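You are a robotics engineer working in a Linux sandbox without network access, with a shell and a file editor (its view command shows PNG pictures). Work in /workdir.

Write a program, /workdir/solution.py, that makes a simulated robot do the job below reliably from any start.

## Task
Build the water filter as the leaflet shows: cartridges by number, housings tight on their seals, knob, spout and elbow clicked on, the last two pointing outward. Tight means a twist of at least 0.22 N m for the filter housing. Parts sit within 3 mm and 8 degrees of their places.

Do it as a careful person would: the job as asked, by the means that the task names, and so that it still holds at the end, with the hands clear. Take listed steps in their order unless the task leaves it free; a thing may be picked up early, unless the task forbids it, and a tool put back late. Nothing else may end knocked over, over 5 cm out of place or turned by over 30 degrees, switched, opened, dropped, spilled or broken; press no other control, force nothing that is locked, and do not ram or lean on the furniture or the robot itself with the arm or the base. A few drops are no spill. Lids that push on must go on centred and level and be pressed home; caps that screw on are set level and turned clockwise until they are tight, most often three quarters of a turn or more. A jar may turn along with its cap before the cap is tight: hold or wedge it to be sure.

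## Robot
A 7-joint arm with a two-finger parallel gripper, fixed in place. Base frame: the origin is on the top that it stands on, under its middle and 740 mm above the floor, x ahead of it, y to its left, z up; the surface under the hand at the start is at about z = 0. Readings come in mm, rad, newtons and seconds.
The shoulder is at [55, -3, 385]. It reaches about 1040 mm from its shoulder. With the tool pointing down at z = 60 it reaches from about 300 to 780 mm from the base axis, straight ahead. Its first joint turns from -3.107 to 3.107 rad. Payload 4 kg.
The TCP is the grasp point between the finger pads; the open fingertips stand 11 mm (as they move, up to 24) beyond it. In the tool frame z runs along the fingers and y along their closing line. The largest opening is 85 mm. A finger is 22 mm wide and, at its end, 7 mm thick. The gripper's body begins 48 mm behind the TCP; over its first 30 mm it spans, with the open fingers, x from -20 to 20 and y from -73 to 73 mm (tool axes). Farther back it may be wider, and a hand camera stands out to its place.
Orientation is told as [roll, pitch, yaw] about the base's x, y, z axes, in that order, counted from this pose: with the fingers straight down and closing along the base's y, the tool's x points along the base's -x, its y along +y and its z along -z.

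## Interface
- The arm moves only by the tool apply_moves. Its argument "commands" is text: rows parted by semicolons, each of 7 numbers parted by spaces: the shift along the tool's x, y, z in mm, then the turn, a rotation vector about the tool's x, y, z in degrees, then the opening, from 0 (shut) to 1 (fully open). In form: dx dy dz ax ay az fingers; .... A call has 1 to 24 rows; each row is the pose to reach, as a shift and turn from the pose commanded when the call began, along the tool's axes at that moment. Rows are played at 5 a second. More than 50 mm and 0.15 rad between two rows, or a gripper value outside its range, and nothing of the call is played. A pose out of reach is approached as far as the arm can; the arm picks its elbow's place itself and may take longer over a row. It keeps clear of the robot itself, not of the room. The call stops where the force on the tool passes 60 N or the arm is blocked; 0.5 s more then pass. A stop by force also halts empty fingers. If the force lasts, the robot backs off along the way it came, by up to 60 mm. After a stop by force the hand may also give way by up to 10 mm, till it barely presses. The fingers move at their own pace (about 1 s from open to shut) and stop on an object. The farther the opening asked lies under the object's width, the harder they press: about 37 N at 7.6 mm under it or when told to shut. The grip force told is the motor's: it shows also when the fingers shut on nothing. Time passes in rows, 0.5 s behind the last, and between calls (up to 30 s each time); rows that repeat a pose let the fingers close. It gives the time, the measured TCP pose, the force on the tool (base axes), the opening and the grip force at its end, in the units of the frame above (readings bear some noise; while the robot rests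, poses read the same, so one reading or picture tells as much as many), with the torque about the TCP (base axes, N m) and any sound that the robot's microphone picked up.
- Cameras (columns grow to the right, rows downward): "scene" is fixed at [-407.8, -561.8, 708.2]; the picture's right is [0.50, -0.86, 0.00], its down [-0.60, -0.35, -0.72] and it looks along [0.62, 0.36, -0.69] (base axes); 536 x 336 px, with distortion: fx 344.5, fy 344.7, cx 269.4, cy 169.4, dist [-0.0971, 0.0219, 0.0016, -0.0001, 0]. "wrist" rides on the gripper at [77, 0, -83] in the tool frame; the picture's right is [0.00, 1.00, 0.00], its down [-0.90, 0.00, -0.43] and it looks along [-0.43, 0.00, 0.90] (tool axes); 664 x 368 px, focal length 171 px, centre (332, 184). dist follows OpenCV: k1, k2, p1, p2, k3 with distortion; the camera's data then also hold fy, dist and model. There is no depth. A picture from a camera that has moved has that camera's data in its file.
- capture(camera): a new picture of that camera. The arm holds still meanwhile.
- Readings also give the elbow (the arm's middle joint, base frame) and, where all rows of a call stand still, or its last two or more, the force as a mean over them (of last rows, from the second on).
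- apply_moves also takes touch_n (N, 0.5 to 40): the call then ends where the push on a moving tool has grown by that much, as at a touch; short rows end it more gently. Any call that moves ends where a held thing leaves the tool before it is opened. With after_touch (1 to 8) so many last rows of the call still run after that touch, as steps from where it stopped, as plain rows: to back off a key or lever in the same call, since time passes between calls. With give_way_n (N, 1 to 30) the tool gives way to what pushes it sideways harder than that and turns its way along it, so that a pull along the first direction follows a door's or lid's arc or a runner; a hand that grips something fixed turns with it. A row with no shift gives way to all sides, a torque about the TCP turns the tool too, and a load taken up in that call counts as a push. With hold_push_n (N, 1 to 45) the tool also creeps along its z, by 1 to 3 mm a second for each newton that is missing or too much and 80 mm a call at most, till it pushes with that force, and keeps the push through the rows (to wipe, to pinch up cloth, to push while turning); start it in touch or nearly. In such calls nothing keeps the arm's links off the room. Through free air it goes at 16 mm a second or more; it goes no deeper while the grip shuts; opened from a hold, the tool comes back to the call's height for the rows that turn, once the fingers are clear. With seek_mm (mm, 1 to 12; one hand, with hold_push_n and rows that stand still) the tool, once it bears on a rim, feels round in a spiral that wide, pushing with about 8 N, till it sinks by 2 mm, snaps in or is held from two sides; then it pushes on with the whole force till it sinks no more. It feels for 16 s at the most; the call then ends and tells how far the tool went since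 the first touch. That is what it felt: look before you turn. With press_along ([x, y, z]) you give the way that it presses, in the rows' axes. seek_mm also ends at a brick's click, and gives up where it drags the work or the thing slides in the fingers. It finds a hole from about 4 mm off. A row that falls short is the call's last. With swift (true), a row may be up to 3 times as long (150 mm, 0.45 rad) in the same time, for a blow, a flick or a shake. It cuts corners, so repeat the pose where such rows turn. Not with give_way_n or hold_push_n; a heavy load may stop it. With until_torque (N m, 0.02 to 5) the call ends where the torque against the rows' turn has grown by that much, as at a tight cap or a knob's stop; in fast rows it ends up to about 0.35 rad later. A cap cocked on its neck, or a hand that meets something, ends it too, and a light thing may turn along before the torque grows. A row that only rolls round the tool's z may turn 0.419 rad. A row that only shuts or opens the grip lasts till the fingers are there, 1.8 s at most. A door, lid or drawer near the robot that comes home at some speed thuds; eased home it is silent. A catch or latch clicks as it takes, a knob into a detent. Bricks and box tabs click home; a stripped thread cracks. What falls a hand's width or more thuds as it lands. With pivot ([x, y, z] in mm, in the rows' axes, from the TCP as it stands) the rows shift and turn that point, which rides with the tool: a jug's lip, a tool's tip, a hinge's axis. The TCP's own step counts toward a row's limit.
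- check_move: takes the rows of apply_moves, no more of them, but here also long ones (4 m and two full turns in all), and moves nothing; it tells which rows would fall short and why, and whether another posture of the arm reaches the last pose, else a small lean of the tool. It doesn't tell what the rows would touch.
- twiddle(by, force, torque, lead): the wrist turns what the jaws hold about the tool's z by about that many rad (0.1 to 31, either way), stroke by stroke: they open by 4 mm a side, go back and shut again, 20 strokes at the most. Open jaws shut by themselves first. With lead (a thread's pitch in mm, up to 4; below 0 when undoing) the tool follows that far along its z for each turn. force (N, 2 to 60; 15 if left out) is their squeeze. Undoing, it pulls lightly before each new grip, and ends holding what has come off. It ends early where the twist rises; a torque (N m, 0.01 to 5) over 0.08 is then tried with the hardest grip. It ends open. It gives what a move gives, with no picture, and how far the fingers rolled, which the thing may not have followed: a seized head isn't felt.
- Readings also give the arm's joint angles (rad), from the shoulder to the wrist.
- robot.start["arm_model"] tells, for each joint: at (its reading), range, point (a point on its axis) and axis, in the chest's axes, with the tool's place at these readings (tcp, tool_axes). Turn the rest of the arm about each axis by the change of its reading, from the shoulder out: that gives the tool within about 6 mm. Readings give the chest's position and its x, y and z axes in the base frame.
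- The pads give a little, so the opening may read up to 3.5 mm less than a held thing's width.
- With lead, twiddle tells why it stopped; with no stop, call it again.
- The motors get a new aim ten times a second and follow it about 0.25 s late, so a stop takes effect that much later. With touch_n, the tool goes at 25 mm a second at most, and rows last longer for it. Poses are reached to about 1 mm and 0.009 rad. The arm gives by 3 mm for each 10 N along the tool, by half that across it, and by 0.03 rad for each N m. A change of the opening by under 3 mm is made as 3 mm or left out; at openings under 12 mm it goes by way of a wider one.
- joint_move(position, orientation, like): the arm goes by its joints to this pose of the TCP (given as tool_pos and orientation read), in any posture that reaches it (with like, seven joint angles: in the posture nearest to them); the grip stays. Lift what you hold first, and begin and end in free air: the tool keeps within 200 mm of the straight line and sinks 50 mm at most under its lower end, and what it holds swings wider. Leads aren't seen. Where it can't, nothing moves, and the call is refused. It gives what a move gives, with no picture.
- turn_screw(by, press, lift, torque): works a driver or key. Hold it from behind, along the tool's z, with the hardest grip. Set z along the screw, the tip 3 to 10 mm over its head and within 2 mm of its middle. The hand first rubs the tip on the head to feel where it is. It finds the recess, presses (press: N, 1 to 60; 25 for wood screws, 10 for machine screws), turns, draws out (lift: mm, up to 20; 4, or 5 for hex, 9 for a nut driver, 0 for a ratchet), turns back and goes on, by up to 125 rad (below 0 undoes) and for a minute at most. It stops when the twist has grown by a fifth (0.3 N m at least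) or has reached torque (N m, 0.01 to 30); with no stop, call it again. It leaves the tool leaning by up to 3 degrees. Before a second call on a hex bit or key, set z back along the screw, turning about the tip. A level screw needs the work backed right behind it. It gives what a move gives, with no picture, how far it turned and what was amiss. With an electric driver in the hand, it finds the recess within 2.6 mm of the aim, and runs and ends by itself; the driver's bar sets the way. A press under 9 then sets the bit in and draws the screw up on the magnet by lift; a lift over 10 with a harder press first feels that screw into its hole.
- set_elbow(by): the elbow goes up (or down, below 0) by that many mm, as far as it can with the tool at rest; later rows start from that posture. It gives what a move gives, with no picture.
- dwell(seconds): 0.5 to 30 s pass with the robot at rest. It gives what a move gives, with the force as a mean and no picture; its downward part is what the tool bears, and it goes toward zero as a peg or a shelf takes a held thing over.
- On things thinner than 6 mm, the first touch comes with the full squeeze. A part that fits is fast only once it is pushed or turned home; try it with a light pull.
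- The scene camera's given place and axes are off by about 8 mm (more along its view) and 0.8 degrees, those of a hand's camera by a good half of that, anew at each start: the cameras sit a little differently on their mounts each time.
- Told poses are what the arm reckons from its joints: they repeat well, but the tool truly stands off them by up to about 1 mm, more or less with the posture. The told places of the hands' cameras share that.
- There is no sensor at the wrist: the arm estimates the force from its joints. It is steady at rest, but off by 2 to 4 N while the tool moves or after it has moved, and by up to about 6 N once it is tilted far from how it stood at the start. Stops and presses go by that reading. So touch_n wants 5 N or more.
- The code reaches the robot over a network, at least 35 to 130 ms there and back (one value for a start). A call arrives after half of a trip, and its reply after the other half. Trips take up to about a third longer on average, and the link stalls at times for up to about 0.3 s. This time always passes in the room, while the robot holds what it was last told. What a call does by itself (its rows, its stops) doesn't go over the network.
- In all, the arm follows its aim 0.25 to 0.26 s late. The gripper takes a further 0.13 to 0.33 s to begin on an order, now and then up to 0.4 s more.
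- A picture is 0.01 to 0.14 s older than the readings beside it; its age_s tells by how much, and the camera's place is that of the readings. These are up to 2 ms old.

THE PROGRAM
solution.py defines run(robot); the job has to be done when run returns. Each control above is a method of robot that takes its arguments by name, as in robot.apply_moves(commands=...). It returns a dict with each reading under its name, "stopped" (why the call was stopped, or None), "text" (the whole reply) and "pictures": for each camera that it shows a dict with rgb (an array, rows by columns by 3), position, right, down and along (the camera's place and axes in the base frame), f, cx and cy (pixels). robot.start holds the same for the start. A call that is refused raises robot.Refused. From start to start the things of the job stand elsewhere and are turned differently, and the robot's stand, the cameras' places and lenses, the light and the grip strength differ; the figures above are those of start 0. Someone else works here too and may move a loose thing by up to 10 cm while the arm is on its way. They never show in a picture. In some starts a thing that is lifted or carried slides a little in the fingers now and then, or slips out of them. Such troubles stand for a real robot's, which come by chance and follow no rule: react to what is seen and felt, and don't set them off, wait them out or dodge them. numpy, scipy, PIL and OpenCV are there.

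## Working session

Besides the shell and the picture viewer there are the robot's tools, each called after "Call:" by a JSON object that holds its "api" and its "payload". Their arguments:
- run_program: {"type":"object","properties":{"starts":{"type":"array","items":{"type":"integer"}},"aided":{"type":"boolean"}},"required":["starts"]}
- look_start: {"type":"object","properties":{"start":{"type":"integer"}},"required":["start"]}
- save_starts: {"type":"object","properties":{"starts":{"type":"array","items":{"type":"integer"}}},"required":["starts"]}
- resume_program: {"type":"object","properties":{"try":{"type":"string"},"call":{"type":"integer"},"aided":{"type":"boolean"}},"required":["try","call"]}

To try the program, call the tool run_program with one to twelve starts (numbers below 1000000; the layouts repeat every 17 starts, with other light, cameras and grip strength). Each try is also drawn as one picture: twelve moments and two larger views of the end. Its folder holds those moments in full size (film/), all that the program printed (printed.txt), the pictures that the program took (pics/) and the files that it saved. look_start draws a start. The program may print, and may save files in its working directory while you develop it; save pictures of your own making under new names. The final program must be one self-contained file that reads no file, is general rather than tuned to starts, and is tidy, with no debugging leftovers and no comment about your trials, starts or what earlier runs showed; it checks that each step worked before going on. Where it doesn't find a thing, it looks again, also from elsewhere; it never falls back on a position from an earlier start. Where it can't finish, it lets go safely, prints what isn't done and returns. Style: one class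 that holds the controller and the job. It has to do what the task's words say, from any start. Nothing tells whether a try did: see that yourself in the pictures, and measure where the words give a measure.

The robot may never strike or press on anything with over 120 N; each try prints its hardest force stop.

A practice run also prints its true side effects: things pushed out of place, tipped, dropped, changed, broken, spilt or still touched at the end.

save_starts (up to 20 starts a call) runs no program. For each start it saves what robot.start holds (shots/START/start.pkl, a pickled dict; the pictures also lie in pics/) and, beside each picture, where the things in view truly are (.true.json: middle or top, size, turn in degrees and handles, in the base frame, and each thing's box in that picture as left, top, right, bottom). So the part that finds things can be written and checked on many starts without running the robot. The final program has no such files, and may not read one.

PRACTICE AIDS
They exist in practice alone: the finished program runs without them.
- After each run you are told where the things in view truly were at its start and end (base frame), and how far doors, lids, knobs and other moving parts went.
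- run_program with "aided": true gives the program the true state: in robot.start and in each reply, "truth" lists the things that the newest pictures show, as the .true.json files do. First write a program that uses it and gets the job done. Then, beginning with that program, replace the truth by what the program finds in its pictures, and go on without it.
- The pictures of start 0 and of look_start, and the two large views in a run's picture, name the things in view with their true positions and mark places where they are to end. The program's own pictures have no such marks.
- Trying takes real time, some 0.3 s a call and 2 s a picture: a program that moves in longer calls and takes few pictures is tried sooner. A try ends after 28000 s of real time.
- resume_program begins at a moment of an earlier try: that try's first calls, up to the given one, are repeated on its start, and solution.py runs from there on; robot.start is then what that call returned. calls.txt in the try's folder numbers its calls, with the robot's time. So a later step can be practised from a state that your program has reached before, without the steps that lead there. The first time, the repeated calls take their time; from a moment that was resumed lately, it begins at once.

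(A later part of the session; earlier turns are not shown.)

```bash
cd /workdir && cat src/b_zarm.py src/e_plan.py
```

```text
# ---------------------------------------------------------------------------- the arm

SHOULDER = np.array([60.0, 0.0, 385.0])
UPPER_ARM, FOREARM, WRIST_TO_TCP = 420.8, 314.3, 309.5
NEAREST, FARTHEST = 249.0, 724.0        # of the wrist from the shoulder
MOST_ROLL = 2.7                         # of the camera's side away from straight outward
PLATE = ((-90, -130, 60), (122, 218, 100))
MAST = (-50, 160)
CAMERA = pose_of((76.9, 0, -83.4), (0, -0.4449, 0)) @ standing(0, 0, 0, PI / 2)
FULL_GAP = 85.0
HIGH = 340.0                            # a height of the TCP that clears all on the table


def hand_pose(position, heading, lean=0.0, roll=0.0):
    """The camera stands out toward the heading, and a lean above 0 tips the wrist that way."""
    pose = pose_of(position)
    pose[:3, :3] = Rotation.from_euler('ZYX', (heading, lean, roll)).as_matrix() * [1, -1, -1]
    return pose


def raised(pose, height):
    return pose_of((0, 0, height)) @ pose


def wrist_of(poses):
    """The wrist's place from the shoulder."""
    return poses[..., :3, 3] - WRIST_TO_TCP * poses[..., :3, 2] - SHOULDER


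def to_polar(pose):
    """The wrist's bearing and radius, the TCP's height, heading less bearing, lean and roll."""
    x, y, _ = wrist_of(pose)
    heading, lean, roll = Rotation.from_matrix(pose[:3, :3] * [1, -1, -1]).as_euler('ZYX')
    bearing = np.arctan2(y, x)
    return np.array([bearing, np.hypot(x, y), pose[2, 3], wrap(heading - bearing), lean, roll])


def from_polar(polar):
    """The reverse of to_polar, with the radius brought within reach."""
    bearing, radius, height, heading, lean, roll = polar
    pose = hand_pose((0, 0, height), bearing + heading, lean, roll)
    wrist = wrist_of(pose)
    limits = np.sqrt(np.maximum(np.array([NEAREST - 3, FARTHEST + 4]) ** 2 - wrist[2] ** 2, 0))
    pose[:2, 3] = np.clip(radius, *limits) * np.array([np.cos(bearing), np.sin(bearing)]) - wrist[:2]
    return pose


def within_reach(pose):
    return from_polar(to_polar(pose))


def in_reach(poses):
    """Whether the arm can take each pose and rise a little way straight up from it."""
    wrist = wrist_of(poses)
    radius, bearing = length(wrist[:, :2]), np.arctan2(wrist[:, 1], wrist[:, 0])
    good = abs(wrap(yaw_of(poses) - bearing)) < MOST_ROLL
    for rise in (0, 30, 60):
        span = np.hypot(radius, wrist[:, 2] + rise)
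        bend = np.arccos(np.clip((FOREARM ** 2 + span ** 2 - UPPER_ARM ** 2) / (2 * FOREARM * span), -1, 1))
        slope = np.arctan2(wrist[:, 2] + rise, radius) - bend
        forearm = np.stack([np.cos(slope) * np.cos(bearing), np.cos(slope) * np.sin(bearing),
                            np.sin(slope)], 1)
        good &= (span > NEAREST) & (span < FARTHEST) & ((forearm * poses[:, :3, 2]).sum(1) > -0.3)
    return good


def fingertip(gap):
    """How far the fingertips stand beyond the TCP at this opening."""
    return np.interp(gap, (7, 20, 34, 52, 70, 85), (24.7, 24.5, 23.5, 21.1, 16.6, 11.4))


def hand_boxes(gap):
    """The hand as boxes (low corner, high corner) in its own axes; the pads come first."""
    tip, half = fingertip(gap), gap / 2
    finger = [((-11, half, tip - 38), (11, half + 7, tip)),
              ((-9, half + 7, tip - 38), (9, half + 12, tip - 10)),
              ((-18, half + 2, tip - 48), (18, half + 20, tip - 36)),
              ((-19, half + 2, tip - 66), (19, half + 31, tip - 48))]
    boxes = [np.sort(np.array(box) * [1, side, 1], 0) for box in finger for side in (-1, 1)]
    return boxes + [np.array(box, float) for box in (
        ((-20, -max(58, half + 31), -100), (20, max(58, half + 31), tip - 66)),
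        ((-40, -40, -170), (40, 40, -85)),
        ((40, -24, -120), (109, 24, -72)),
        ((-46, -46, -180), (76, 46, -145)),
        ((-48, -55, -340), (48, 55, -180)))]


@cache
def hand_points(gap):
    """Points on the hand's skin."""
    points = []
    for low, high in hand_boxes(gap):
        step = 8 if high[2] > -60 else 14 if high[2] > -100 else 26
        block = lattice(*[np.linspace(a, b, int((b - a) / step) + 2) for a, b in zip(low, high)])
        points.append(block[distance_to_box(low, high, block) > -0.01])
    return np.vstack(points)


# ---------------------------------------------------------------------------- planning

MAP_CORNER, MAP_STEP = np.array([-550.0, -950.0]), 2.5
MAP_POINTS = lattice(*[corner + MAP_STEP * np.arange(n) for corner, n in zip(MAP_CORNER, (640, 760))],
                     [0])[:, :, 0]
MARGINS = {2.5: 300.0, 5.0: 2.5, 10.0: 0.8, 15.0: 0.35, 25.0: 0.12}    # and the cost of entering each
TOO_DEAR = 100.0
DETOUR = 7.0                            # the cost of setting a part down to take it anew
RUN_IN = 35.0                           # how far the hand goes along its own axis to take a part
STRADDLE = 56.0                         # an opening that passes a neck with room to spare
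STROKE = PI / 2                         # of the hand, when it turns a housing
ALL_ROUND = range(0, 360, 10)
LEANS = (0, 6, 12, 18, 24, 30, 36, 42, 50)


def grip(point, width, bite, gap, price=0.0, turns=ALL_ROUND, leans=LEANS, rolls=(0,), pinch=0.0,
         kept=(1, 1), exact=True):
    """A way to hold a part: the hand's poses in the part's axes, at angles in degrees.

    The pads close on the point, where the part has this width, and their tips reach past it by
    the bite; gap is the opening on the way in, and pinch the one asked for to hold. kept tells
    whether lean and roll last while the part is held, or whether it rights itself between the
    pads. A grip that is not exact serves only to move a part to a free spot.
    """
    def hand(turn, lean, roll):
        place = carried(standing(0, 0, 0, turn), point) if turns is ALL_ROUND else point
        return hand_pose(place, turn, lean, roll) @ pose_of((0, 0, bite - fingertip(width)))

    angles = np.radians([(turn, lean, roll) for roll in np.unique([rolls, np.negative(rolls)])
                         for lean in np.unique([leans, np.negative(leans)]) for turn in turns])
    return Record(point=point, width=width, gap=gap, pinch=pinch, exact=exact,
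                  prices=price + 30 * (1 - kept[1]) * abs(angles[:, 2]),
                  takes=np.array([hand(*three) for three in angles]),
                  holds=np.array([hand(*three) for three in angles * (1, *kept)]))


CARTRIDGE_GRIPS = [grip((0, 0, 82), 34, 19, 52)]
TURNING_GRIP = grip((0, 0, 106), 55, 13, 70, 1.0)
GRIPS = dict(
    sediment=CARTRIDGE_GRIPS, carbon=CARTRIDGE_GRIPS, mineral=CARTRIDGE_GRIPS,
    seal=[grip((0, side, 2 + 0.19 * lean), 6, 2, 18, lean / 2, leans=(lean,), pinch=3.5)
          for side in (-24.6, 24.6) for lean in (0, 3, 6, 9, 12)]
    + [grip((0, 0, 2.5), 53, 7, 68, leans=range(0, 90, 10), pinch=50, kept=(0, 1), exact=False)],
    housing=[grip((0, 0, 106), 55, 22, 70), TURNING_GRIP],
    knob=[grip((0, 0, 16), 28, 12, 42), grip((0, 0, 18), 28, 7, 42, 2.0)],
    elbow=[grip((0, 0, 20), 26, 16, 40, 0.0, (-15, 0, 15, 165, 180, 195)),
           grip((0, 0, 24), 26, 12, 40, 1.0, (-15, 0, 15, 165, 180, 195)),
           grip((25, 0, 26), 16, 18, 32, 2.0, (0, 180), LEANS[:7], LEANS),
           grip((25, 0, 26), 16, 9, 32, 4.0, (0, 180), LEANS[:7], LEANS),
           grip((8.5, 0, 26), 43, 9, 55, 5.0, (90, 270))],
    spout=[grip((3, 0, 106), 8, 19, 30, 0.0, (0, 180), LEANS[:7], LEANS[:4], kept=(1, 0)),
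           grip((7, 0, 117), 8, 12, 26, 2.0, (0, 180), LEANS[:7], LEANS[:4], kept=(1, 0)),
           grip((14, 0, 124), 8, 10, 22, 4.0, (0, 180), LEANS[:7], LEANS[:5], kept=(1, 0))])


def fixed_heights(world, points):
    """The top of the filter's base, the leaflet or the robot's stand under each point."""
    flat = points * [1, 1, 0]
    heights = np.where(distance_to_box(*PLATE, flat + (0, 0, 80)) < -12, PLATE[1][2], 0.0)
    for column in (SHOULDER[:2], MAST):
        heights[length(flat[..., :2] - column) < 50] = 500
    on_base = local(world.base, flat)[..., :2]
    heights[(abs(on_base) < BASE_SIZE[:2] / 2).all(-1)] = DECK
    if world.leaflet is not None:
        x, y = np.moveaxis(local(world.leaflet, flat), -1, 0)[:2]
        sheet = (abs(x) < LEAFLET_WIDTH / 2 + 4) & (y > -4) & (y < 250)
        heights[sheet] = np.minimum((y[sheet] + 4) * LEAFLET_SLOPE, LEAFLET_HEIGHT)
    return heights


def cells_of(points):
    cells = ((points[..., :2] - MAP_CORNER) / MAP_STEP).round().astype(int)
    return tuple(np.moveaxis(np.clip(cells, 0, np.array(MAP_POINTS.shape[:2]) - 1), -1, 0))


def known_heights(world, without=None):
    """A map of the tops of all known things but one part and, for a seal on its seat, the necks."""
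    heights = fixed_heights(world, MAP_POINTS).astype(np.float32)
    shapes = [(RODS[part.kind], part.pose) for part in world.parts if part is not without]
    for_seal = without is not None and without.kind == 'seal'
    if not for_seal:
        heights = np.maximum(heights, 3)
    if not for_seal or without.seat is None:
        shapes.append((NECKS, world.base))
    for rods, pose in shapes:
        points = carried(pose, skin(rods, 1.7)[0])
        np.maximum.at(heights, cells_of(points), points[:, 2])
    return heights


def ground_of(world, without=None):
    """The height maps that the hand has to stay above: known things by margin, and clutter."""
    def widened(heights, margin):
        size = 2 * round(margin / MAP_STEP) + 1
        return cv2.dilate(heights, cv2.getStructuringElement(cv2.MORPH_ELLIPSE, (size, size)))

    heights = known_heights(world, without)
    return Record(known={margin: widened(heights, margin) for margin in MARGINS},
                  clutter=widened(world.clutter, 10))


def swept(poses, points):
    return points @ poses[:, :3, :3].transpose(0, 2, 1) + poses[:, None, :3, 3]


def pose_costs(ground, poses, gap, run_in=0.0):
    """How awkward each pose of the hand is; TOO_DEAR or more where it cannot be taken.

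    The hand comes straight down, but for a last run-in along its own axis.
    """
    costs = np.full(len(poses), 100 * TOO_DEAR)
    good = in_reach(poses) & (poses[:, 2, 2] < -0.45)
    poses, shape = poses[good], hand_points(gap)
    wrist = wrist_of(poses)
    roll = wrap(yaw_of(poses) - np.arctan2(wrist[:, 1], wrist[:, 0]))
    cost = ((PI - tilt_of(poses)) / 0.2) ** 1.5 + 0.15 * roll ** 2 + ramp(length(wrist), 300, NEAREST)
    points = np.array([swept(poses, shape), swept(poses, shape - (0, 0, run_in))])
    cells, heights = cells_of(points), points[..., 2].copy()
    points[1, ..., 2] = np.maximum(heights[1], PLATE[1][2])
    to_plate = np.full(heights.shape, np.inf)
    close = points[..., 0] < PLATE[1][0] + max(MARGINS)
    to_plate[close] = distance_to_box(*PLATE, points[close])
    behind_tips = ramp(fingertip(gap) - shape[:, 2], 5, 40)
    for margin, price in MARGINS.items():
        inside = (heights - margin * behind_tips < ground.known[margin][cells] - 0.01) | (to_plate < margin)
        cost += price * np.sqrt(inside.any(0).sum(1))
    costs[good] = cost + 0.5 * np.sqrt(np.minimum((heights < ground.clutter[cells] - 0.01).any(0).sum(1), 150))
    return costs


def free_spots(world, ground, part):
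    """Poses to stand a part in: clear of things, amid where the parts first stood, and near it."""
    spots = carried(world.base, lattice(np.arange(-440, 441, 40), np.arange(-200, 201, 40), [0]))
    spots = np.vstack([part.pose[:3, 3] * [1, 1, 0], spots.reshape(-1, 3)])
    tops = np.maximum(ground.known[25.0], ground.clutter)
    crowded = (tops[cells_of(spots[:, None] + circle(28))] > 5).sum(1)
    outside = np.array([cv2.pointPolygonTest(world.field, tuple(spot[:2]), True) < -5 for spot in spots])
    remote = np.maximum(abs(length(spots[:, :2] - SHOULDER[:2]) - 450) - 110, 0)
    order = np.argsort(length(spots - part.pose[:3, 3]) + 4 * remote + 1000 * crowded + 5000 * outside)
    return np.array([standing(*spot, yaw) for spot in spots[order[:10]] for yaw in np.radians(ALL_ROUND[::3])])


def plan_carry(world, part, goal):
    """The cheapest grasp to take a part to its goal or, as a first stage, to a free spot.

    A part that need not point may arrive turned about its axis.
    """
    ground, grips = ground_of(world, part), GRIPS[part.kind]
    grasps = [Record(grip=g, take=take, hold=hold) for g in grips for take, hold in zip(g.takes, g.holds)]
    picks = np.concatenate([g.prices + pose_costs(ground, part.pose @ g.takes, g.gap, RUN_IN)
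                            for g in grips])
    for pose in world.tried:
        misfits = np.array([grasp.take for grasp in grasps]) - np.linalg.inv(part.pose) @ pose
        picks += DETOUR * (length(misfits[:, :3, 3]) / 25 + length(misfits[:, :3, 0]) < 0.6)
    puts = np.concatenate([g.prices + 2 * pose_costs(ground, goal @ g.holds, g.gap) + TOO_DEAR * (not g.exact)
                           for g in grips])
    arrivals = np.arange(len(grasps))
    if part.kind not in POINTING:
        count = len(ALL_ROUND)
        arrivals = np.repeat(arrivals[::count] + puts.reshape(-1, count).argmin(1), count)
    best = (picks + puts[arrivals]).argmin()
    plan = Record(part=part, cost=picks[best] + puts[arrivals[best]], spot=None,
                  turn=grasps[arrivals[best]].hold @ np.linalg.inv(grasps[best].hold), **vars(grasps[best]))
    if plan.cost > DETOUR + picks.min() + puts.min():
        stages = free_spots(world, ground, part)

        def stage_costs(grasp):
            return pose_costs(ground, stages @ grasp.hold, grasp.grip.gap)

        onward = puts.min() + stage_costs(grasps[puts.argmin()]) + np.linspace(0, 1, len(stages))
        for index in np.argsort(picks)[:6]:
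            costs = DETOUR + picks[index] + stage_costs(grasps[index]) + onward
            if costs.min() < plan.cost:
                plan = Record(part=part, cost=costs.min(), spot=stages[costs.argmin()],
                              **vars(grasps[index]))
    return plan


def spaced(poses, stride):
    """Rows along a finely sampled path: about stride mm each, shorter toward both ends."""
    turns = Rotation.from_matrix(poses[:, :3, :3])
    strides = np.maximum(length(np.diff(poses[:, :3, 3], axis=0)) / stride,
                         (turns[:-1].inv() * turns[1:]).magnitude() / 0.13)
    along = np.r_[0, np.cumsum(strides + 1e-9)]
    count = int(np.ceil(along[-1] + 1.8))
    pace = np.minimum(1, 0.37 * np.minimum(np.arange(1, count + 1), np.arange(count, 0, -1)))
    stops = np.minimum(np.cumsum(pace) / pace.sum(), 1) * along[-1]
    places = np.transpose([np.interp(stops, along, poses[:, axis, 3]) for axis in range(3)])
    return [pose_of(place, turn) for place, turn in zip(places, Slerp(along, turns)(stops).as_rotvec())]


def arch(start, goal, height):
    """A path up to a height, round the robot at a distance from it, and down to the goal."""
    first, last = to_polar(start), to_polar(goal)
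    corners = np.array([first, first, first, last, last, last])
    corners[1:5, 2] = height
    if abs(first - last)[[0, 3]].max() > 0.4:
        corners[2:4, 1] = np.maximum(corners[2:4, 1], 340)
    legs = [np.linspace(a, b, 2 + int(abs((b - a) * [400, 1, 1, 150, 300, 300]).max() / 10))
            for a, b in zip(corners, corners[1:])]
    return np.array([start] + [from_polar(polar) for polar in np.vstack(legs)[1:-1]] + [goal])


def route(ground, start, goal, shape):
    """The lowest arch that keeps these points of the hand and its load clear."""
    for height in np.arange(max(start[2, 3], goal[2, 3]), 480, 15):
        path = arch(start, goal, height)
        points = swept(path[path[:, 2, 3] > height - 0.01], shape)
        cells = cells_of(points)
        tops = np.maximum(ground.known[15.0][cells], ground.clutter[cells])
        if (points[..., 2] > np.minimum(tops, LEAFLET_HEIGHT) + 18).all():
            break
    return path

def calibration_poses(base):
    """Poses of the hand low over the middle of the base, with the camera on four sides."""
    bearing = np.arctan2(*(base[:2, 3] - SHOULDER[:2])[::-1])
    return [hand_pose((*base[:2, 3], height), bearing + heading) @ pose_of((-30, 0, 0))
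            for heading, height in ((-2.4, 200), (-0.8, 165), (0.8, 200), (2.4, 165))]


def overlook(point, height):
    """A pose of the hand that has the camera over a point and the wrist at an easy distance."""
    offset, (x, y) = 120, point[:2] - SHOULDER[:2]
    headings = np.array([0, 1.3, 2.4])
    across, ahead = offset * np.sin(headings), offset * np.cos(headings)
    radii = np.sqrt(np.maximum(x * x + y * y - across ** 2, 0)) - ahead
    best = (abs(radii - 480) + 25 * headings).argmin()
    radius = np.clip(radii[best], 320, 640)
    bearing = np.arctan2(y, x) - np.arctan2(across[best], radius + ahead[best])
    return from_polar((np.clip(bearing, -2.3, 1.5), radius, height, headings[best], -0.2, 0))


def close_poses(world, point):
    """Two easy poses of the open hand from which the camera sees a point from different sides.

    They are above any part whose place is not known.
    """
    level = max([point[2]] + [HEIGHTS[kind] for kind in RODS if is_lacking(world, kind)])
    poses = np.array([within_reach(hand_pose((*point[:2], height), heading) @ pose_of((-15, 0, 0)))
                      for height in (level + 80, level + 140, HIGH) for heading in np.radians(ALL_ROUND)])
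    eyes = poses @ CAMERA
    x, y, z = np.array([local(eye, point) for eye in eyes]).T
    costs = pose_costs(ground_of(world), poses, FULL_GAP) + z / 30
    costs += 20 * ((abs(x) > z) | (y < -0.85 * z) | (y > 0.1 * z))
    sides = unit(eyes[:, :2, 3] - point[:2])
    pairs = costs + costs[:, None] + 8 * np.maximum(sides @ sides.T, -0.5)
    return poses[list(np.unravel_index(pairs.argmin(), pairs.shape))]


def easiest(costs, poses, hand):
    return poses[(costs + 0.3 * abs(wrap(yaw_of(poses) - yaw_of(hand)))).argmin()]


def poses_onto(point, gap, leans):
    """Poses of the hand with the lowest edges of the fingertips level with a point, around it."""
    return np.array([hand_pose(point, heading, lean) @ pose_of((-11 * np.sign(lean), 0, -fingertip(gap)))
                     for lean in np.radians(np.unique([leans, np.negative(leans)]))
                     for heading in np.radians(ALL_ROUND)])


def press_pose(world, part, hand):
    """The easiest pose with the shut fingertips on top of a part."""
    poses = poses_onto(carried(part.pose, (0, 0, HEIGHTS[part.kind])), 0, LEANS)
    return easiest(pose_costs(ground_of(world, part), poses, 0), poses, hand)


def straddle_pose(world, seal, way):
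    """The easiest pose with the fingers astride a neck and one of them on its seal, about that way.

    Gives also the way from the neck to that finger.
    """
    poses = np.repeat(poses_onto(carried(seal.pose, (0, 0, HEIGHTS['seal'])), STRADDLE, LEANS[:4]), 2, 0)
    ways = poses[:, :3, 1] * np.resize([1, -1], len(poses))[:, None]
    poses[:, :3, 3] -= ways * (STRADDLE / 2 - NECKS[0].radius)
    best = (pose_costs(ground_of(world, seal), poses, STRADDLE) - 20 * ways @ way).argmin()
    return poses[best], ways[best]


def turning_pose(world, housing, hand):
    """The easiest grasp of a housing that allows a clockwise stroke."""
    poses = housing.pose @ TURNING_GRIP.holds
    costs = pose_costs(ground_of(world, housing), poses, TURNING_GRIP.gap).reshape(-1, len(ALL_ROUND))
    steps = round(STROKE / np.radians(ALL_ROUND.step))
    costs = np.max([np.roll(costs, step, 1) for step in range(steps + 1)], 0).ravel()
    return easiest(costs + 30 * (tilt_of(poses) < PI - 0.01), poses, hand)


def resting_place(world, load):
    """The easiest free place to stand the load."""
    ground = ground_of(world, load.part)
    spots = free_spots(world, ground, load.part)
    return spots[pose_costs(ground, spots @ np.linalg.inv(load.in_hand), load.gap).argmin()]


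def move_base(world, pose):
    world.base = pose
    for part in world.parts:
        if part.seat is not None:
            part.pose = pose @ part.seat
```

```bash
cd /workdir && cat src/f_job.py
```

```text
# ---------------------------------------------------------------------------- the job

ATTEMPTS = 6                            # at each step
TIGHT = 0.4                             # N m
SLIDE = 30.0                            # how far a part may slide down in the fingers
SURE, DOUBTFUL = 1.2, 0.5               # merits of a guess from afar
# Where a part is lowered in turn, from its seat's middle; the second try measures the rim's height.
PROBES = [(0, 0), (0, 4.5), (0, 0), (1.5, 0), (-1.5, 0), (0, 1.5), (0, -1.5), (3, 0), (-3, 0),
          (4.5, 0), (-4.5, 0), (1.5, 1.5), (-1.5, 1.5), (1.5, -1.5), (-1.5, -1.5)]


class FilterBuilder:
    """Holds the controller and the job. Any trouble is raised as a RuntimeError."""

    def __init__(self, robot):
        self.robot, self.reply = robot, robot.start
        self.troubles = (RuntimeError, robot.Refused)
        self.aim, self.opening, self.clicked = self.hand, FULL_GAP, False
        self.mount, self.gain = np.eye(4), None
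        self.world = Record(base=None, leaflet=None, parts=[], clutter=None, field=None, tried=[])
        self.load = None

    # ------------------------------------------------------------------------ moving

    @property
    def hand(self):
        pose = pose_of(self.reply['tool_pos'])
        pose[:3, :3] = Rotation.from_euler('xyz', self.reply['orientation']).as_matrix() * [-1, 1, -1]
        return pose

    def note(self, reply, aim=None):
        """Takes in the reply to a call that was to end at an aim; raises if the load is gone."""
        self.reply = reply
        arrived = aim is not None and not reply['stopped'] and length((aim - self.hand)[:3, 3]) < 1.8
        self.aim = aim if arrived else self.hand
        self.clicked |= any(sound in str(reply.get('heard')) for sound in ('snap', 'click'))
        if self.load:
            self.load.part.pose = self.hand @ self.load.in_hand
            if 'left the tool' in str(reply['stopped']) or reply['finger_gap'] < self.load.width / 2:
                kind, self.load = self.load.part.kind, None
                raise RuntimeError(f'the {kind} slipped out of the fingers')

    def rows(self, poses):
        steps = np.linalg.inv(self.aim) @ np.array(poses)
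        turns = Rotation.from_matrix(steps[:, :3, :3]).as_rotvec(degrees=True)
        return '; '.join(' '.join(f'{value:.3f}' for value in (*step[:3, 3], *turn, self.opening / FULL_GAP))
                         for step, turn in zip(steps, turns))

    def play(self, poses, **stops):
        """Goes through the poses; tells whether one of the stops asked for ended that."""
        while poses:
            batch, poses = poses[:24], poses[24:]
            self.note(self.robot.apply_moves(commands=self.rows(batch), **stops), batch[-1])
            if 'left the tool' in str(self.reply['stopped']):
                passed = length((np.array(batch) - self.hand)[:, :3, 3]).argmin()
                poses = batch[passed:] + poses
            elif self.reply['stopped']:
                if stops:
                    return True
                raise RuntimeError(self.reply['stopped'])
        return False

    def move(self, goal, stride=20, **stops):
        """Goes straight to a pose; after a touch the aim stays on that line."""
        start = self.aim
        stopped = self.play(spaced(np.array([start, goal]), stride), **stops)
        if stopped and "row's line" in self.reply['stopped']:
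            way = (goal - start)[:3, 3]
            self.aim = between(start, goal, (self.hand - start)[:3, 3] @ way / (way @ way + 1e-9))
        return stopped

    def rise(self, height):
        self.move(within_reach(raised(self.aim, height)))

    def lower(self, depth, touch=7, stride=3):
        """Goes down by a depth or until a touch; tells whether it touched."""
        return self.move(raised(self.aim, -depth), stride, touch_n=touch)

    def slide_in(self, goal):
        """Goes straight to a pose that should be free."""
        if self.move(goal, 5, touch_n=8) and length(self.hand[:3, 3] - goal[:3, 3]) > 3:
            raise RuntimeError('the hand met something in its way')

    def travel(self, goal):
        """Goes to a pose over everything in the way."""
        goal = within_reach(goal)
        if self.world.clutter is None:
            path = arch(self.aim, goal, max(self.aim[2, 3], goal[2, 3]))
        else:
            shape, part = hand_points(max(self.opening, self.reply['finger_gap'])), None
            if self.load:
                part = self.load.part
                points = points_of(part)
                shape = np.vstack([shape, local(self.hand, points), local(self.hand, points - (0, 0, SLIDE))])
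            path = route(ground_of(self.world, part), self.aim, goal, shape)
        self.play(spaced(path, 30 if self.load else 45) + [goal])
        if length(self.hand[:3, 3] - goal[:3, 3]) > 12 or 'out of reach' in self.reply['text']:
            self.aim = self.hand
            raise RuntimeError('the arm did not get where it should')
        self.aim = between(self.aim, self.hand, 0.25)
        if abs((self.reply['elbow'] - SHOULDER) @ unit(np.cross(wrist_of(goal), (0, 0, 1)))) > 130:
            self.note({**self.robot.set_elbow(by=150), 'stopped': None}, self.aim)

    def go_high(self):
        self.travel(raised(self.aim, HIGH - self.aim[2, 3]))
        self.opening = FULL_GAP

    def set_fingers(self, opening):
        self.opening = opening
        self.play([self.aim] * 2)

    # ------------------------------------------------------------------------ looking

    def look(self):
        picture = self.robot.capture(camera='wrist')['pictures']['wrist']
        view = mounted(make_view(picture, self.reply['finger_gap']), self.mount)
        return view if self.gain is None else coloured(view, self.gain)

    def look_from(self, poses):
        views = []
        for pose in poses:
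            self.travel(pose)
            views.append(self.look())
        return views

    def find_base(self):
        """Sweeps the table for the filter's base, and calibrates the camera on it."""
        views, base = [], None
        self.go_high()
        for radius, heading, bearings in ((390, 0, (-105, 70)), (400, 2.3, (60, -120)), (600, 0, (-95, 60))):
            views += self.look_from(from_polar((bearing, radius, HIGH, heading, 0, 0))
                                    for bearing in np.radians(np.linspace(*bearings, 6)))
            self.gain = colour_gain([view.image for view in views])
            base = search_base([coloured(view, self.gain) for view in views])
            if base is not None:
                poses = calibration_poses(base)
                close = self.look_from([raised(poses[0], HIGH - poses[0][2, 3]), *poses,
                                        raised(poses[-1], HIGH - poses[-1][2, 3])])
                mount, base, support = calibrate(nearest_views(views, base[:3, 3], 3) + close, base)
                if support > 0.7:
                    self.mount, self.world.base = mount, base
                    return [mounted(view, mount) for view in views + close]
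        raise RuntimeError("the filter's base was not found")

    def survey(self, views, hunches=()):
        """Looks over the whole work place, and at any hunches, for the parts not yet on the base."""
        world = self.world
        spots = [(x, y, 0) for y, way in ((-150, 1), (130, -1)) for x in (-420, -260, -90, 90, 240, 370)[::way]]
        poses = sorted((overlook(spot, HIGH) for spot in carried(world.base, spots)),
                       key=lambda pose: to_polar(pose)[0])
        self.go_high()
        views = views + self.look_from(poses)
        world.parts = [part for part in world.parts if part.seat is not None]
        self.track_base(views)
        leaflet = search_leaflet(views, world.base)
        world.leaflet = world.leaflet if leaflet is None else leaflet
        doubts = [(DOUBTFUL + 0.4, part) for part in hunches]
        for kind in filter(partial(is_lacking, world), RODS):
            for merit, part in guess_parts(views, world, kind, usual_rests(kind)):
                if merit < SURE:
                    doubts.append((merit, part))
                elif is_lacking(world, kind) and is_possible(world, part):
                    world.parts.append(part)
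                    DBG('sure', kind, merit, ISIT(part))
        world.clutter = find_clutter(views, world)
        self.settle(doubts)
        for kind in filter(partial(is_lacking, world), RODS):
            self.settle(guess_parts(views, world, kind, odd_rests(kind)))
        world.clutter = find_clutter(views, world)
        if world.field is None:
            world.field = cv2.convexHull(np.float32([part.pose[:2, 3] for part in world.parts]))

    def settle(self, doubts):
        """Takes a close look at doubtful guesses while parts of their kinds are lacking."""
        world = self.world
        for merit, part in sorted(doubts, key=lambda doubt: -doubt[0]):
            if merit > DOUBTFUL and (is_lacking(world, part.kind) or EXTRA(merit)) and is_possible(world, part):
                part.pose, support = self.examine(part)
                DBG('doubt', part.kind, merit, support, local(world.base, part.pose[:3, 3]), ISIT(part))
                if is_shown(part, support) and is_possible(world, part) and is_lacking(world, part.kind):
                    world.parts.append(part)

    def examine(self, part):
        """Looks at a part from near and from two sides; gives its pose and how much of it shows."""
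        poses = sorted(close_poses(self.world, middle_of(part)),
                       key=lambda pose: abs(to_polar(pose)[3] - to_polar(self.hand)[3]))
        self.opening = FULL_GAP
        views = [masked(view, self.world, part) for view in self.look_from(poses)]
        turn = 0.3 * (part.kind in POINTING or tilt_of(part.pose) > 0.5)
        level = fit(views, part.kind, part.pose, (6, 6, 0, 0, 0, turn))
        askew = fit(views, part.kind, part.pose, (6, 6, 10, 0.3, 0.3, turn), (10, 6, 3, 1.5))
        DBG('examine', part.kind, level[1], askew[1], SIX(np.linalg.inv(part.pose) @ askew[0]), CASE('examine', self, part))
        differs = abs(top_of(new_part(part.kind, askew[0])) - top_of(part)) > 6
        return askew if differs and askew[1] > max(level[1] + 0.05, 0.6) else level

    def locate(self, plan):
        """Comes to a part from above, and measures on the way where exactly it is."""
        part, views = plan.part, []
        self.opening = plan.grip.gap
        for clearance in (65, 12):
            entry = part.pose @ plan.take @ pose_of((0, 0, -RUN_IN))
            tips = carried(entry, hand_points(self.opening))[:, 2].min()
            pose = raised(entry, max(0, top_of(part) + clearance - tips))
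            if views:
                self.move(within_reach(pose))
            else:
                self.travel(pose)
            views.append(masked(self.look(), self.world, part))
            part.pose, support = fit(views, part.kind, part.pose,
                                     (6, 6, 0, 0, 0, 0.2 * (part.kind in POINTING)))
            DBG('locate', part.kind, support, ERR(part, standing(0, 0, 0, yaw_of(pose))), CASE('locate', self, part))
            if not is_shown(part, support + 0.05):
                raise RuntimeError(f'the {part.kind} is not where it was')

    def measure_base(self, views, seat, spread=4):
        """Finds the base anew around a seat; tells whether the views show it near where it was."""
        world = self.world
        base, support = fit([masked(view, world) for view in views], 'base', world.base,
                            (spread, spread, 0, 0, 0, spread / 200), (8, 4, 2, 1.5), world.base @ seat)
        DBG('base', support, local(world.base, (base @ seat)[:3, 3])[:2] - seat[:2, 3])
        if support > 0.4:
            move_base(world, base)
        return support > 0.4

    def track_base(self, views):
        """Finds the base in views from afar, even if it has been moved."""
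        def near():
            return nearest_views(views, self.world.base[:3, 3])

        if not self.measure_base(near(), np.eye(4)):
            base = search_base(views, self.world.base)
            if base is not None:
                move_base(self.world, base)
            if not self.measure_base(near(), np.eye(4), 10):
                raise RuntimeError("the filter's base was not found")

    def inspect_base(self):
        """Measures the base from above both of its ends."""
        ends = carried(self.world.base, [(-130, 0, 0), (130, 0, 0)])
        ends = sorted(ends, key=lambda end: length(end - self.hand[:3, 3]))
        if not self.measure_base(self.look_from(overlook(end, 230) for end in ends), np.eye(4)):
            raise RuntimeError('the base is not where it was')

    # ------------------------------------------------------------------------ carrying

    def take(self, plan):
        """Grips a part that has just been located, and lifts it."""
        part, grip = plan.part, plan.grip
        pose = part.pose @ plan.take
        self.world.tried.append(pose)
        self.move(pose @ pose_of((0, 0, -RUN_IN)))
        if grip.width < 7:
            self.slide_in(pose @ pose_of((0, 0, -8)))
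            if self.lower(12, stride=2) and self.hand[2, 3] - pose[2, 3] > 2.5:
                raise RuntimeError(f'the fingers did not get down beside the {part.kind}')
        else:
            self.slide_in(pose)
        self.set_fingers(grip.pinch)
        width = self.reply['finger_gap']
        if not -1 - grip.width / 20 < width - grip.width < 3:
            raise RuntimeError(f'the fingers missed the {part.kind}')
        in_hand = pose_of(local(self.hand, pose[:3, 3]) * (1, 0, 1)) @ np.linalg.inv(plan.hold)
        self.load = Record(part=part, in_hand=in_hand, width=width, gap=grip.gap)
        self.world.tried.pop()
        self.move(self.aim @ pose_of((0, 0, -RUN_IN)), 12)

    def release(self):
        load, self.load = self.load, None
        self.set_fingers(load.gap)

    def holding(self, pose):
        """The hand's pose that brings the load to a pose."""
        return pose @ np.linalg.inv(self.load.in_hand)

    def set_down(self, spot):
        part = self.load.part
        self.travel(self.holding(raised(spot, SLIDE + 5)))
        self.lower(SLIDE + 10, 6, 2)
        self.release()
        part.pose = spot
        self.rise(40)

    def fetch(self, kind, seat):
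        """Takes up a part in a grasp that suits its seat; gives the seat as the part will arrive."""
        for _ in range(3):
            goal = raised(self.world.base @ seat, (NECK_TOP + 1 - DECK) * (kind == 'seal'))
            plans = [plan_carry(self.world, part, goal) for part in self.world.parts
                     if part.kind == kind and part.seat is None]
            if not plans:
                raise RuntimeError(f'no {kind} was found')
            plan = min(plans, key=lambda plan: plan.cost)
            DBG('plan', kind, plan.cost, plan.grip.point, to_polar(plan.part.pose @ plan.take), plan.spot is None)
            if plan.cost > TOO_DEAR:
                raise RuntimeError(f'the hand cannot get at the {kind}')
            self.locate(plan)
            self.take(plan)
            if plan.spot is None:
                return seat @ plan.turn
            self.set_down(plan.spot)
        raise RuntimeError(f'no grasp suits the {kind}')

    def line_up(self, seat, height, go):
        """Brings the load to a height over its seat, by what the camera shows of the base."""
        go(self.holding(raised(self.world.base @ seat, height)))
        if not self.measure_base([self.look()], seat, 2):
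            raise RuntimeError('the base is not where it was')
        DBG('load', self.load.part.kind, ERR(self.load.part, standing(0, 0, 0, yaw_of(self.hand))))
        self.move(self.holding(raised(self.world.base @ seat, height)))

    def insert(self, seat, foot, rim, push=0):
        """Lowers the load to the height of its foot, feeling about while it lands on a rim instead.

        With a push, it must also click under that force.
        """
        part, goal, depth = self.load.part, self.world.base @ seat, rim - foot
        for probe in PROBES:
            aside = pose_of(carried(standing(0, 0, 0, yaw_of(self.hand)), (*probe, 0))) @ goal
            self.move(self.holding(raised(aside, part.pose[2, 3] - goal[2, 3])))
            self.lower(part.pose[2, 3] - foot + 4, 6, 2.5)
            DBG('probe', probe, part.pose[2, 3])
            if part.pose[2, 3] < rim - depth / 2:
                if push:
                    self.lower(25, push, 2)
                if self.clicked or not push:
                    return
            rim = max(rim, part.pose[2, 3])
            self.rise(depth + 10)
        raise RuntimeError(f'the {part.kind} did not go onto its seat')

    def reach_onto(self, pose, clearance):
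        """Brings the empty hand to a clearance over a pose."""
        self.travel(raised(pose, clearance + 15))
        self.move(raised(pose, clearance))

    def touch_top(self, part):
        """Brings the shut fingertips onto a part's top; tells how much too high it stands."""
        pose = press_pose(self.world, part, self.hand)
        self.opening = 0
        self.reach_onto(pose, 20)
        self.lower(28, 6, 2)
        DBG('top', self.hand[2, 3] - pose[2, 3])
        return self.hand[2, 3] - pose[2, 3]

    def place(self, kind, seat):
        """Fetches a part and leaves it on its seat."""
        seat = self.fetch(kind, seat)
        part = self.load.part
        if kind == 'seal':
            self.line_up(seat, 45, self.travel)
            if self.reply['finger_gap'] < self.load.width - 1.2:
                raise RuntimeError('the seal sags in the fingers')
            self.lower(part.pose[2, 3] - NECK_TOP - 1)
        elif kind == 'housing':
            self.line_up(seat, HEIGHTS['carbon'] + SLIDE, self.travel)
            self.line_up(seat, 35, self.slide_in)
            self.insert(seat, LOOSE_HOUSING, NECK_TOP)
        elif kind in CARTRIDGES:
            self.line_up(seat, SPIGOT_TOP - DECK + SLIDE, self.travel)
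            self.insert(seat, DECK, NECK_TOP)
        else:
            self.line_up(seat, POST_TOP - DECK + SLIDE, self.travel)
            self.insert(seat, DECK + 1, POST_TOP, 24 * (kind == 'spout'))
        self.release()
        part.pose, part.seat = self.world.base @ seat, seat
        self.rise(50)
        return part

    # ------------------------------------------------------------------------ fastening

    def seat_seal(self, seal):
        """Pushes the seal down its neck while it is seen to hang; tells whether it is down."""
        for _ in range(6):
            pose, support = self.examine(seal)
            DBG('seated', top_of(new_part('seal', pose)) - top_of(seal), ERR(seal))
            if not is_shown(seal, support) or not is_on(new_part('seal', pose), seal.pose):
                break
            if top_of(new_part('seal', pose)) < top_of(seal) + 3:
                return True
            self.push_seal(seal, unit(pose[:3, 2] * (-1, -1, 0)))
        return False

    def push_seal(self, seal, way):
        """Runs a finger down one side of the neck, as close to it as it will go."""
        pose, way = straddle_pose(self.world, seal, way)
        self.opening = STRADDLE
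        self.reach_onto(pose, 28)
        for room in (0.7, 1.5, 2.3, 3.1):
            self.move(pose_of(room * way) @ raised(pose, 22))
            self.lower(25, 12)
            excess = self.hand[2, 3] - pose[2, 3]
            DBG('straddle', room, excess, self.reply['finger_gap'])
            if excess < 9:
                break
            self.rise(22 - excess)
        self.set_fingers(STRADDLE + 12)
        self.rise(40)

    def tighten(self, housing):
        """Screws a housing on; tells whether it got tight and came down on its seal."""
        pose = turning_pose(self.world, housing, self.hand)
        self.opening = TURNING_GRIP.gap
        self.reach_onto(pose, 35)
        self.slide_in(raised(pose, LOOSE_HOUSING - housing.pose[2, 3]))
        tight = self.twiddle() if tilt_of(pose) > PI - 0.01 else self.turn_leaning(housing.pose)
        self.rise(35)
        self.inspect_base()
        excess = self.touch_top(housing)
        self.rise(20)
        if not tight and abs(excess) < 4:
            raise RuntimeError('the housing is not yet tight')
        return abs(excess) < 2

    def twiddle(self):
        """Turns what is between the upright fingers clockwise; tells whether it got tight."""
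        stop = None
        for _ in range(3):
            if not stop:
                self.note(self.robot.twiddle(by=16, force=15, torque=TIGHT, lead=THREAD_PITCH))
                stop = self.reply['stopped']
                DBG('twiddle', self.reply['fingers rolled'], str(stop)[-25:], self.reply['joint angles'])
        self.opening = self.reply['finger_gap']
        self.rise(35)
        self.move(self.aim @ standing(0, 0, 0, 0.9 * self.reply['joint angles'][-1]))
        DBG('unwound', self.reply['joint angles'])
        return 'torque asked for' in str(stop)

    def turn_leaning(self, axis):
        """Does the same by strokes about an upright axis, where the hand has to lean."""
        def stroke(angle, lead):
            return [axis @ standing(0, 0, lead * a / (2 * PI), a) @ np.linalg.inv(axis) @ self.aim
                    for a in np.linspace(0, angle, int(abs(angle) / 0.08) + 2)[1:]]

        gap, stops = self.opening, 0
        for _ in range(18):
            self.set_fingers(0)
            heading = yaw_of(self.hand)
            stopped = self.play(stroke(-STROKE, THREAD_PITCH), until_torque=TIGHT)
            turned = wrap(heading - yaw_of(self.hand))
            DBG('stroke', turned, stopped, self.reply['moment'], self.reply['force'])
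            self.set_fingers(gap)
            stops = stops + 1 if stopped and (turned < 0.3 or not stops) else 0
            if stops == 2:
                return True
            self.play(stroke(turned, 0))
        return False

    def click_on(self, part):
        """Presses the knob or the elbow home with a small circling motion, if it stands right."""
        if part.kind in POINTING:
            pose, support = self.examine(part)
            DBG('pointing', np.degrees(wrap(yaw_of(pose) - yaw_of(part.pose))), support, ERR(part))
            if is_shown(part, support) and abs(wrap(yaw_of(pose) - yaw_of(part.pose))) > 0.09:
                return False
        if abs(self.touch_top(part)) > 5:
            return False
        for radius, force in ((0.5, 25), (1.5, 25), (3, 25), (2, 35)):
            self.play([pose_of(offset) @ self.aim for offset in circle(radius, 0, 12)] + [self.aim] * 2,
                      hold_push_n=force, press_along=(-self.aim[2, :3]).tolist())
            DBG('press', radius, self.reply['force'], self.hand[2, 3])
            if self.clicked:
                self.rise(30)
                return True
        return False

    def fasten(self, part):
        """Does what is left once a part is on its seat; tells whether it is then fitted."""
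        if part.kind == 'seal':
            return self.seat_seal(part)
        if part.kind == 'housing':
            return self.tighten(part)
        return part.kind in CARTRIDGES or self.clicked or self.click_on(part)

    # ------------------------------------------------------------------------ the whole

    def let_go(self):
        """Gets the hand free and empty after a trouble."""
        if not self.load:
            self.set_fingers(min(FULL_GAP, max(self.opening, self.reply['finger_gap'] + 8)))
        self.rise(45)
        if self.load:
            self.set_down(resting_place(self.world, self.load))

    def do_step(self, kind, seat):
        """Fits one part; after a trouble it looks at everything anew and goes on from there."""
        self.clicked = False
        for attempt in range(ATTEMPTS):
            try:
                if attempt:
                    self.let_go()
                    self.survey([], [new_part(kind, self.world.base @ seat)])
                part = part_on(self.world, kind, seat) or self.place(kind, seat)
                if self.fasten(part):
                    return
                part.seat = None
                raise RuntimeError(f'the {kind} does not sit as it should')
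            except self.troubles as trouble:
                print(f'Trouble: {trouble}')
                DBG('TROUBLE', attempt, self.hand[:3, 3], self.look() and WHERE(kind))
        raise RuntimeError(f'the {kind} could not be fitted')

    def build(self):
        left = list(STEPS)
        try:
            self.survey(self.find_base())
            while left:
                self.do_step(*left[0])
                left.pop(0)
        except self.troubles as trouble:
            print(f'Giving up: {trouble}. Not fitted:', ', '.join(kind for kind, _ in left))
        with suppress(*self.troubles):
            self.let_go()
            self.go_high()
        DBG('DONE', self.look_from([overlook(self.world.base[:3, 3], HIGH)]) and FINAL())


def run(robot):
    FilterBuilder(robot).build()
```

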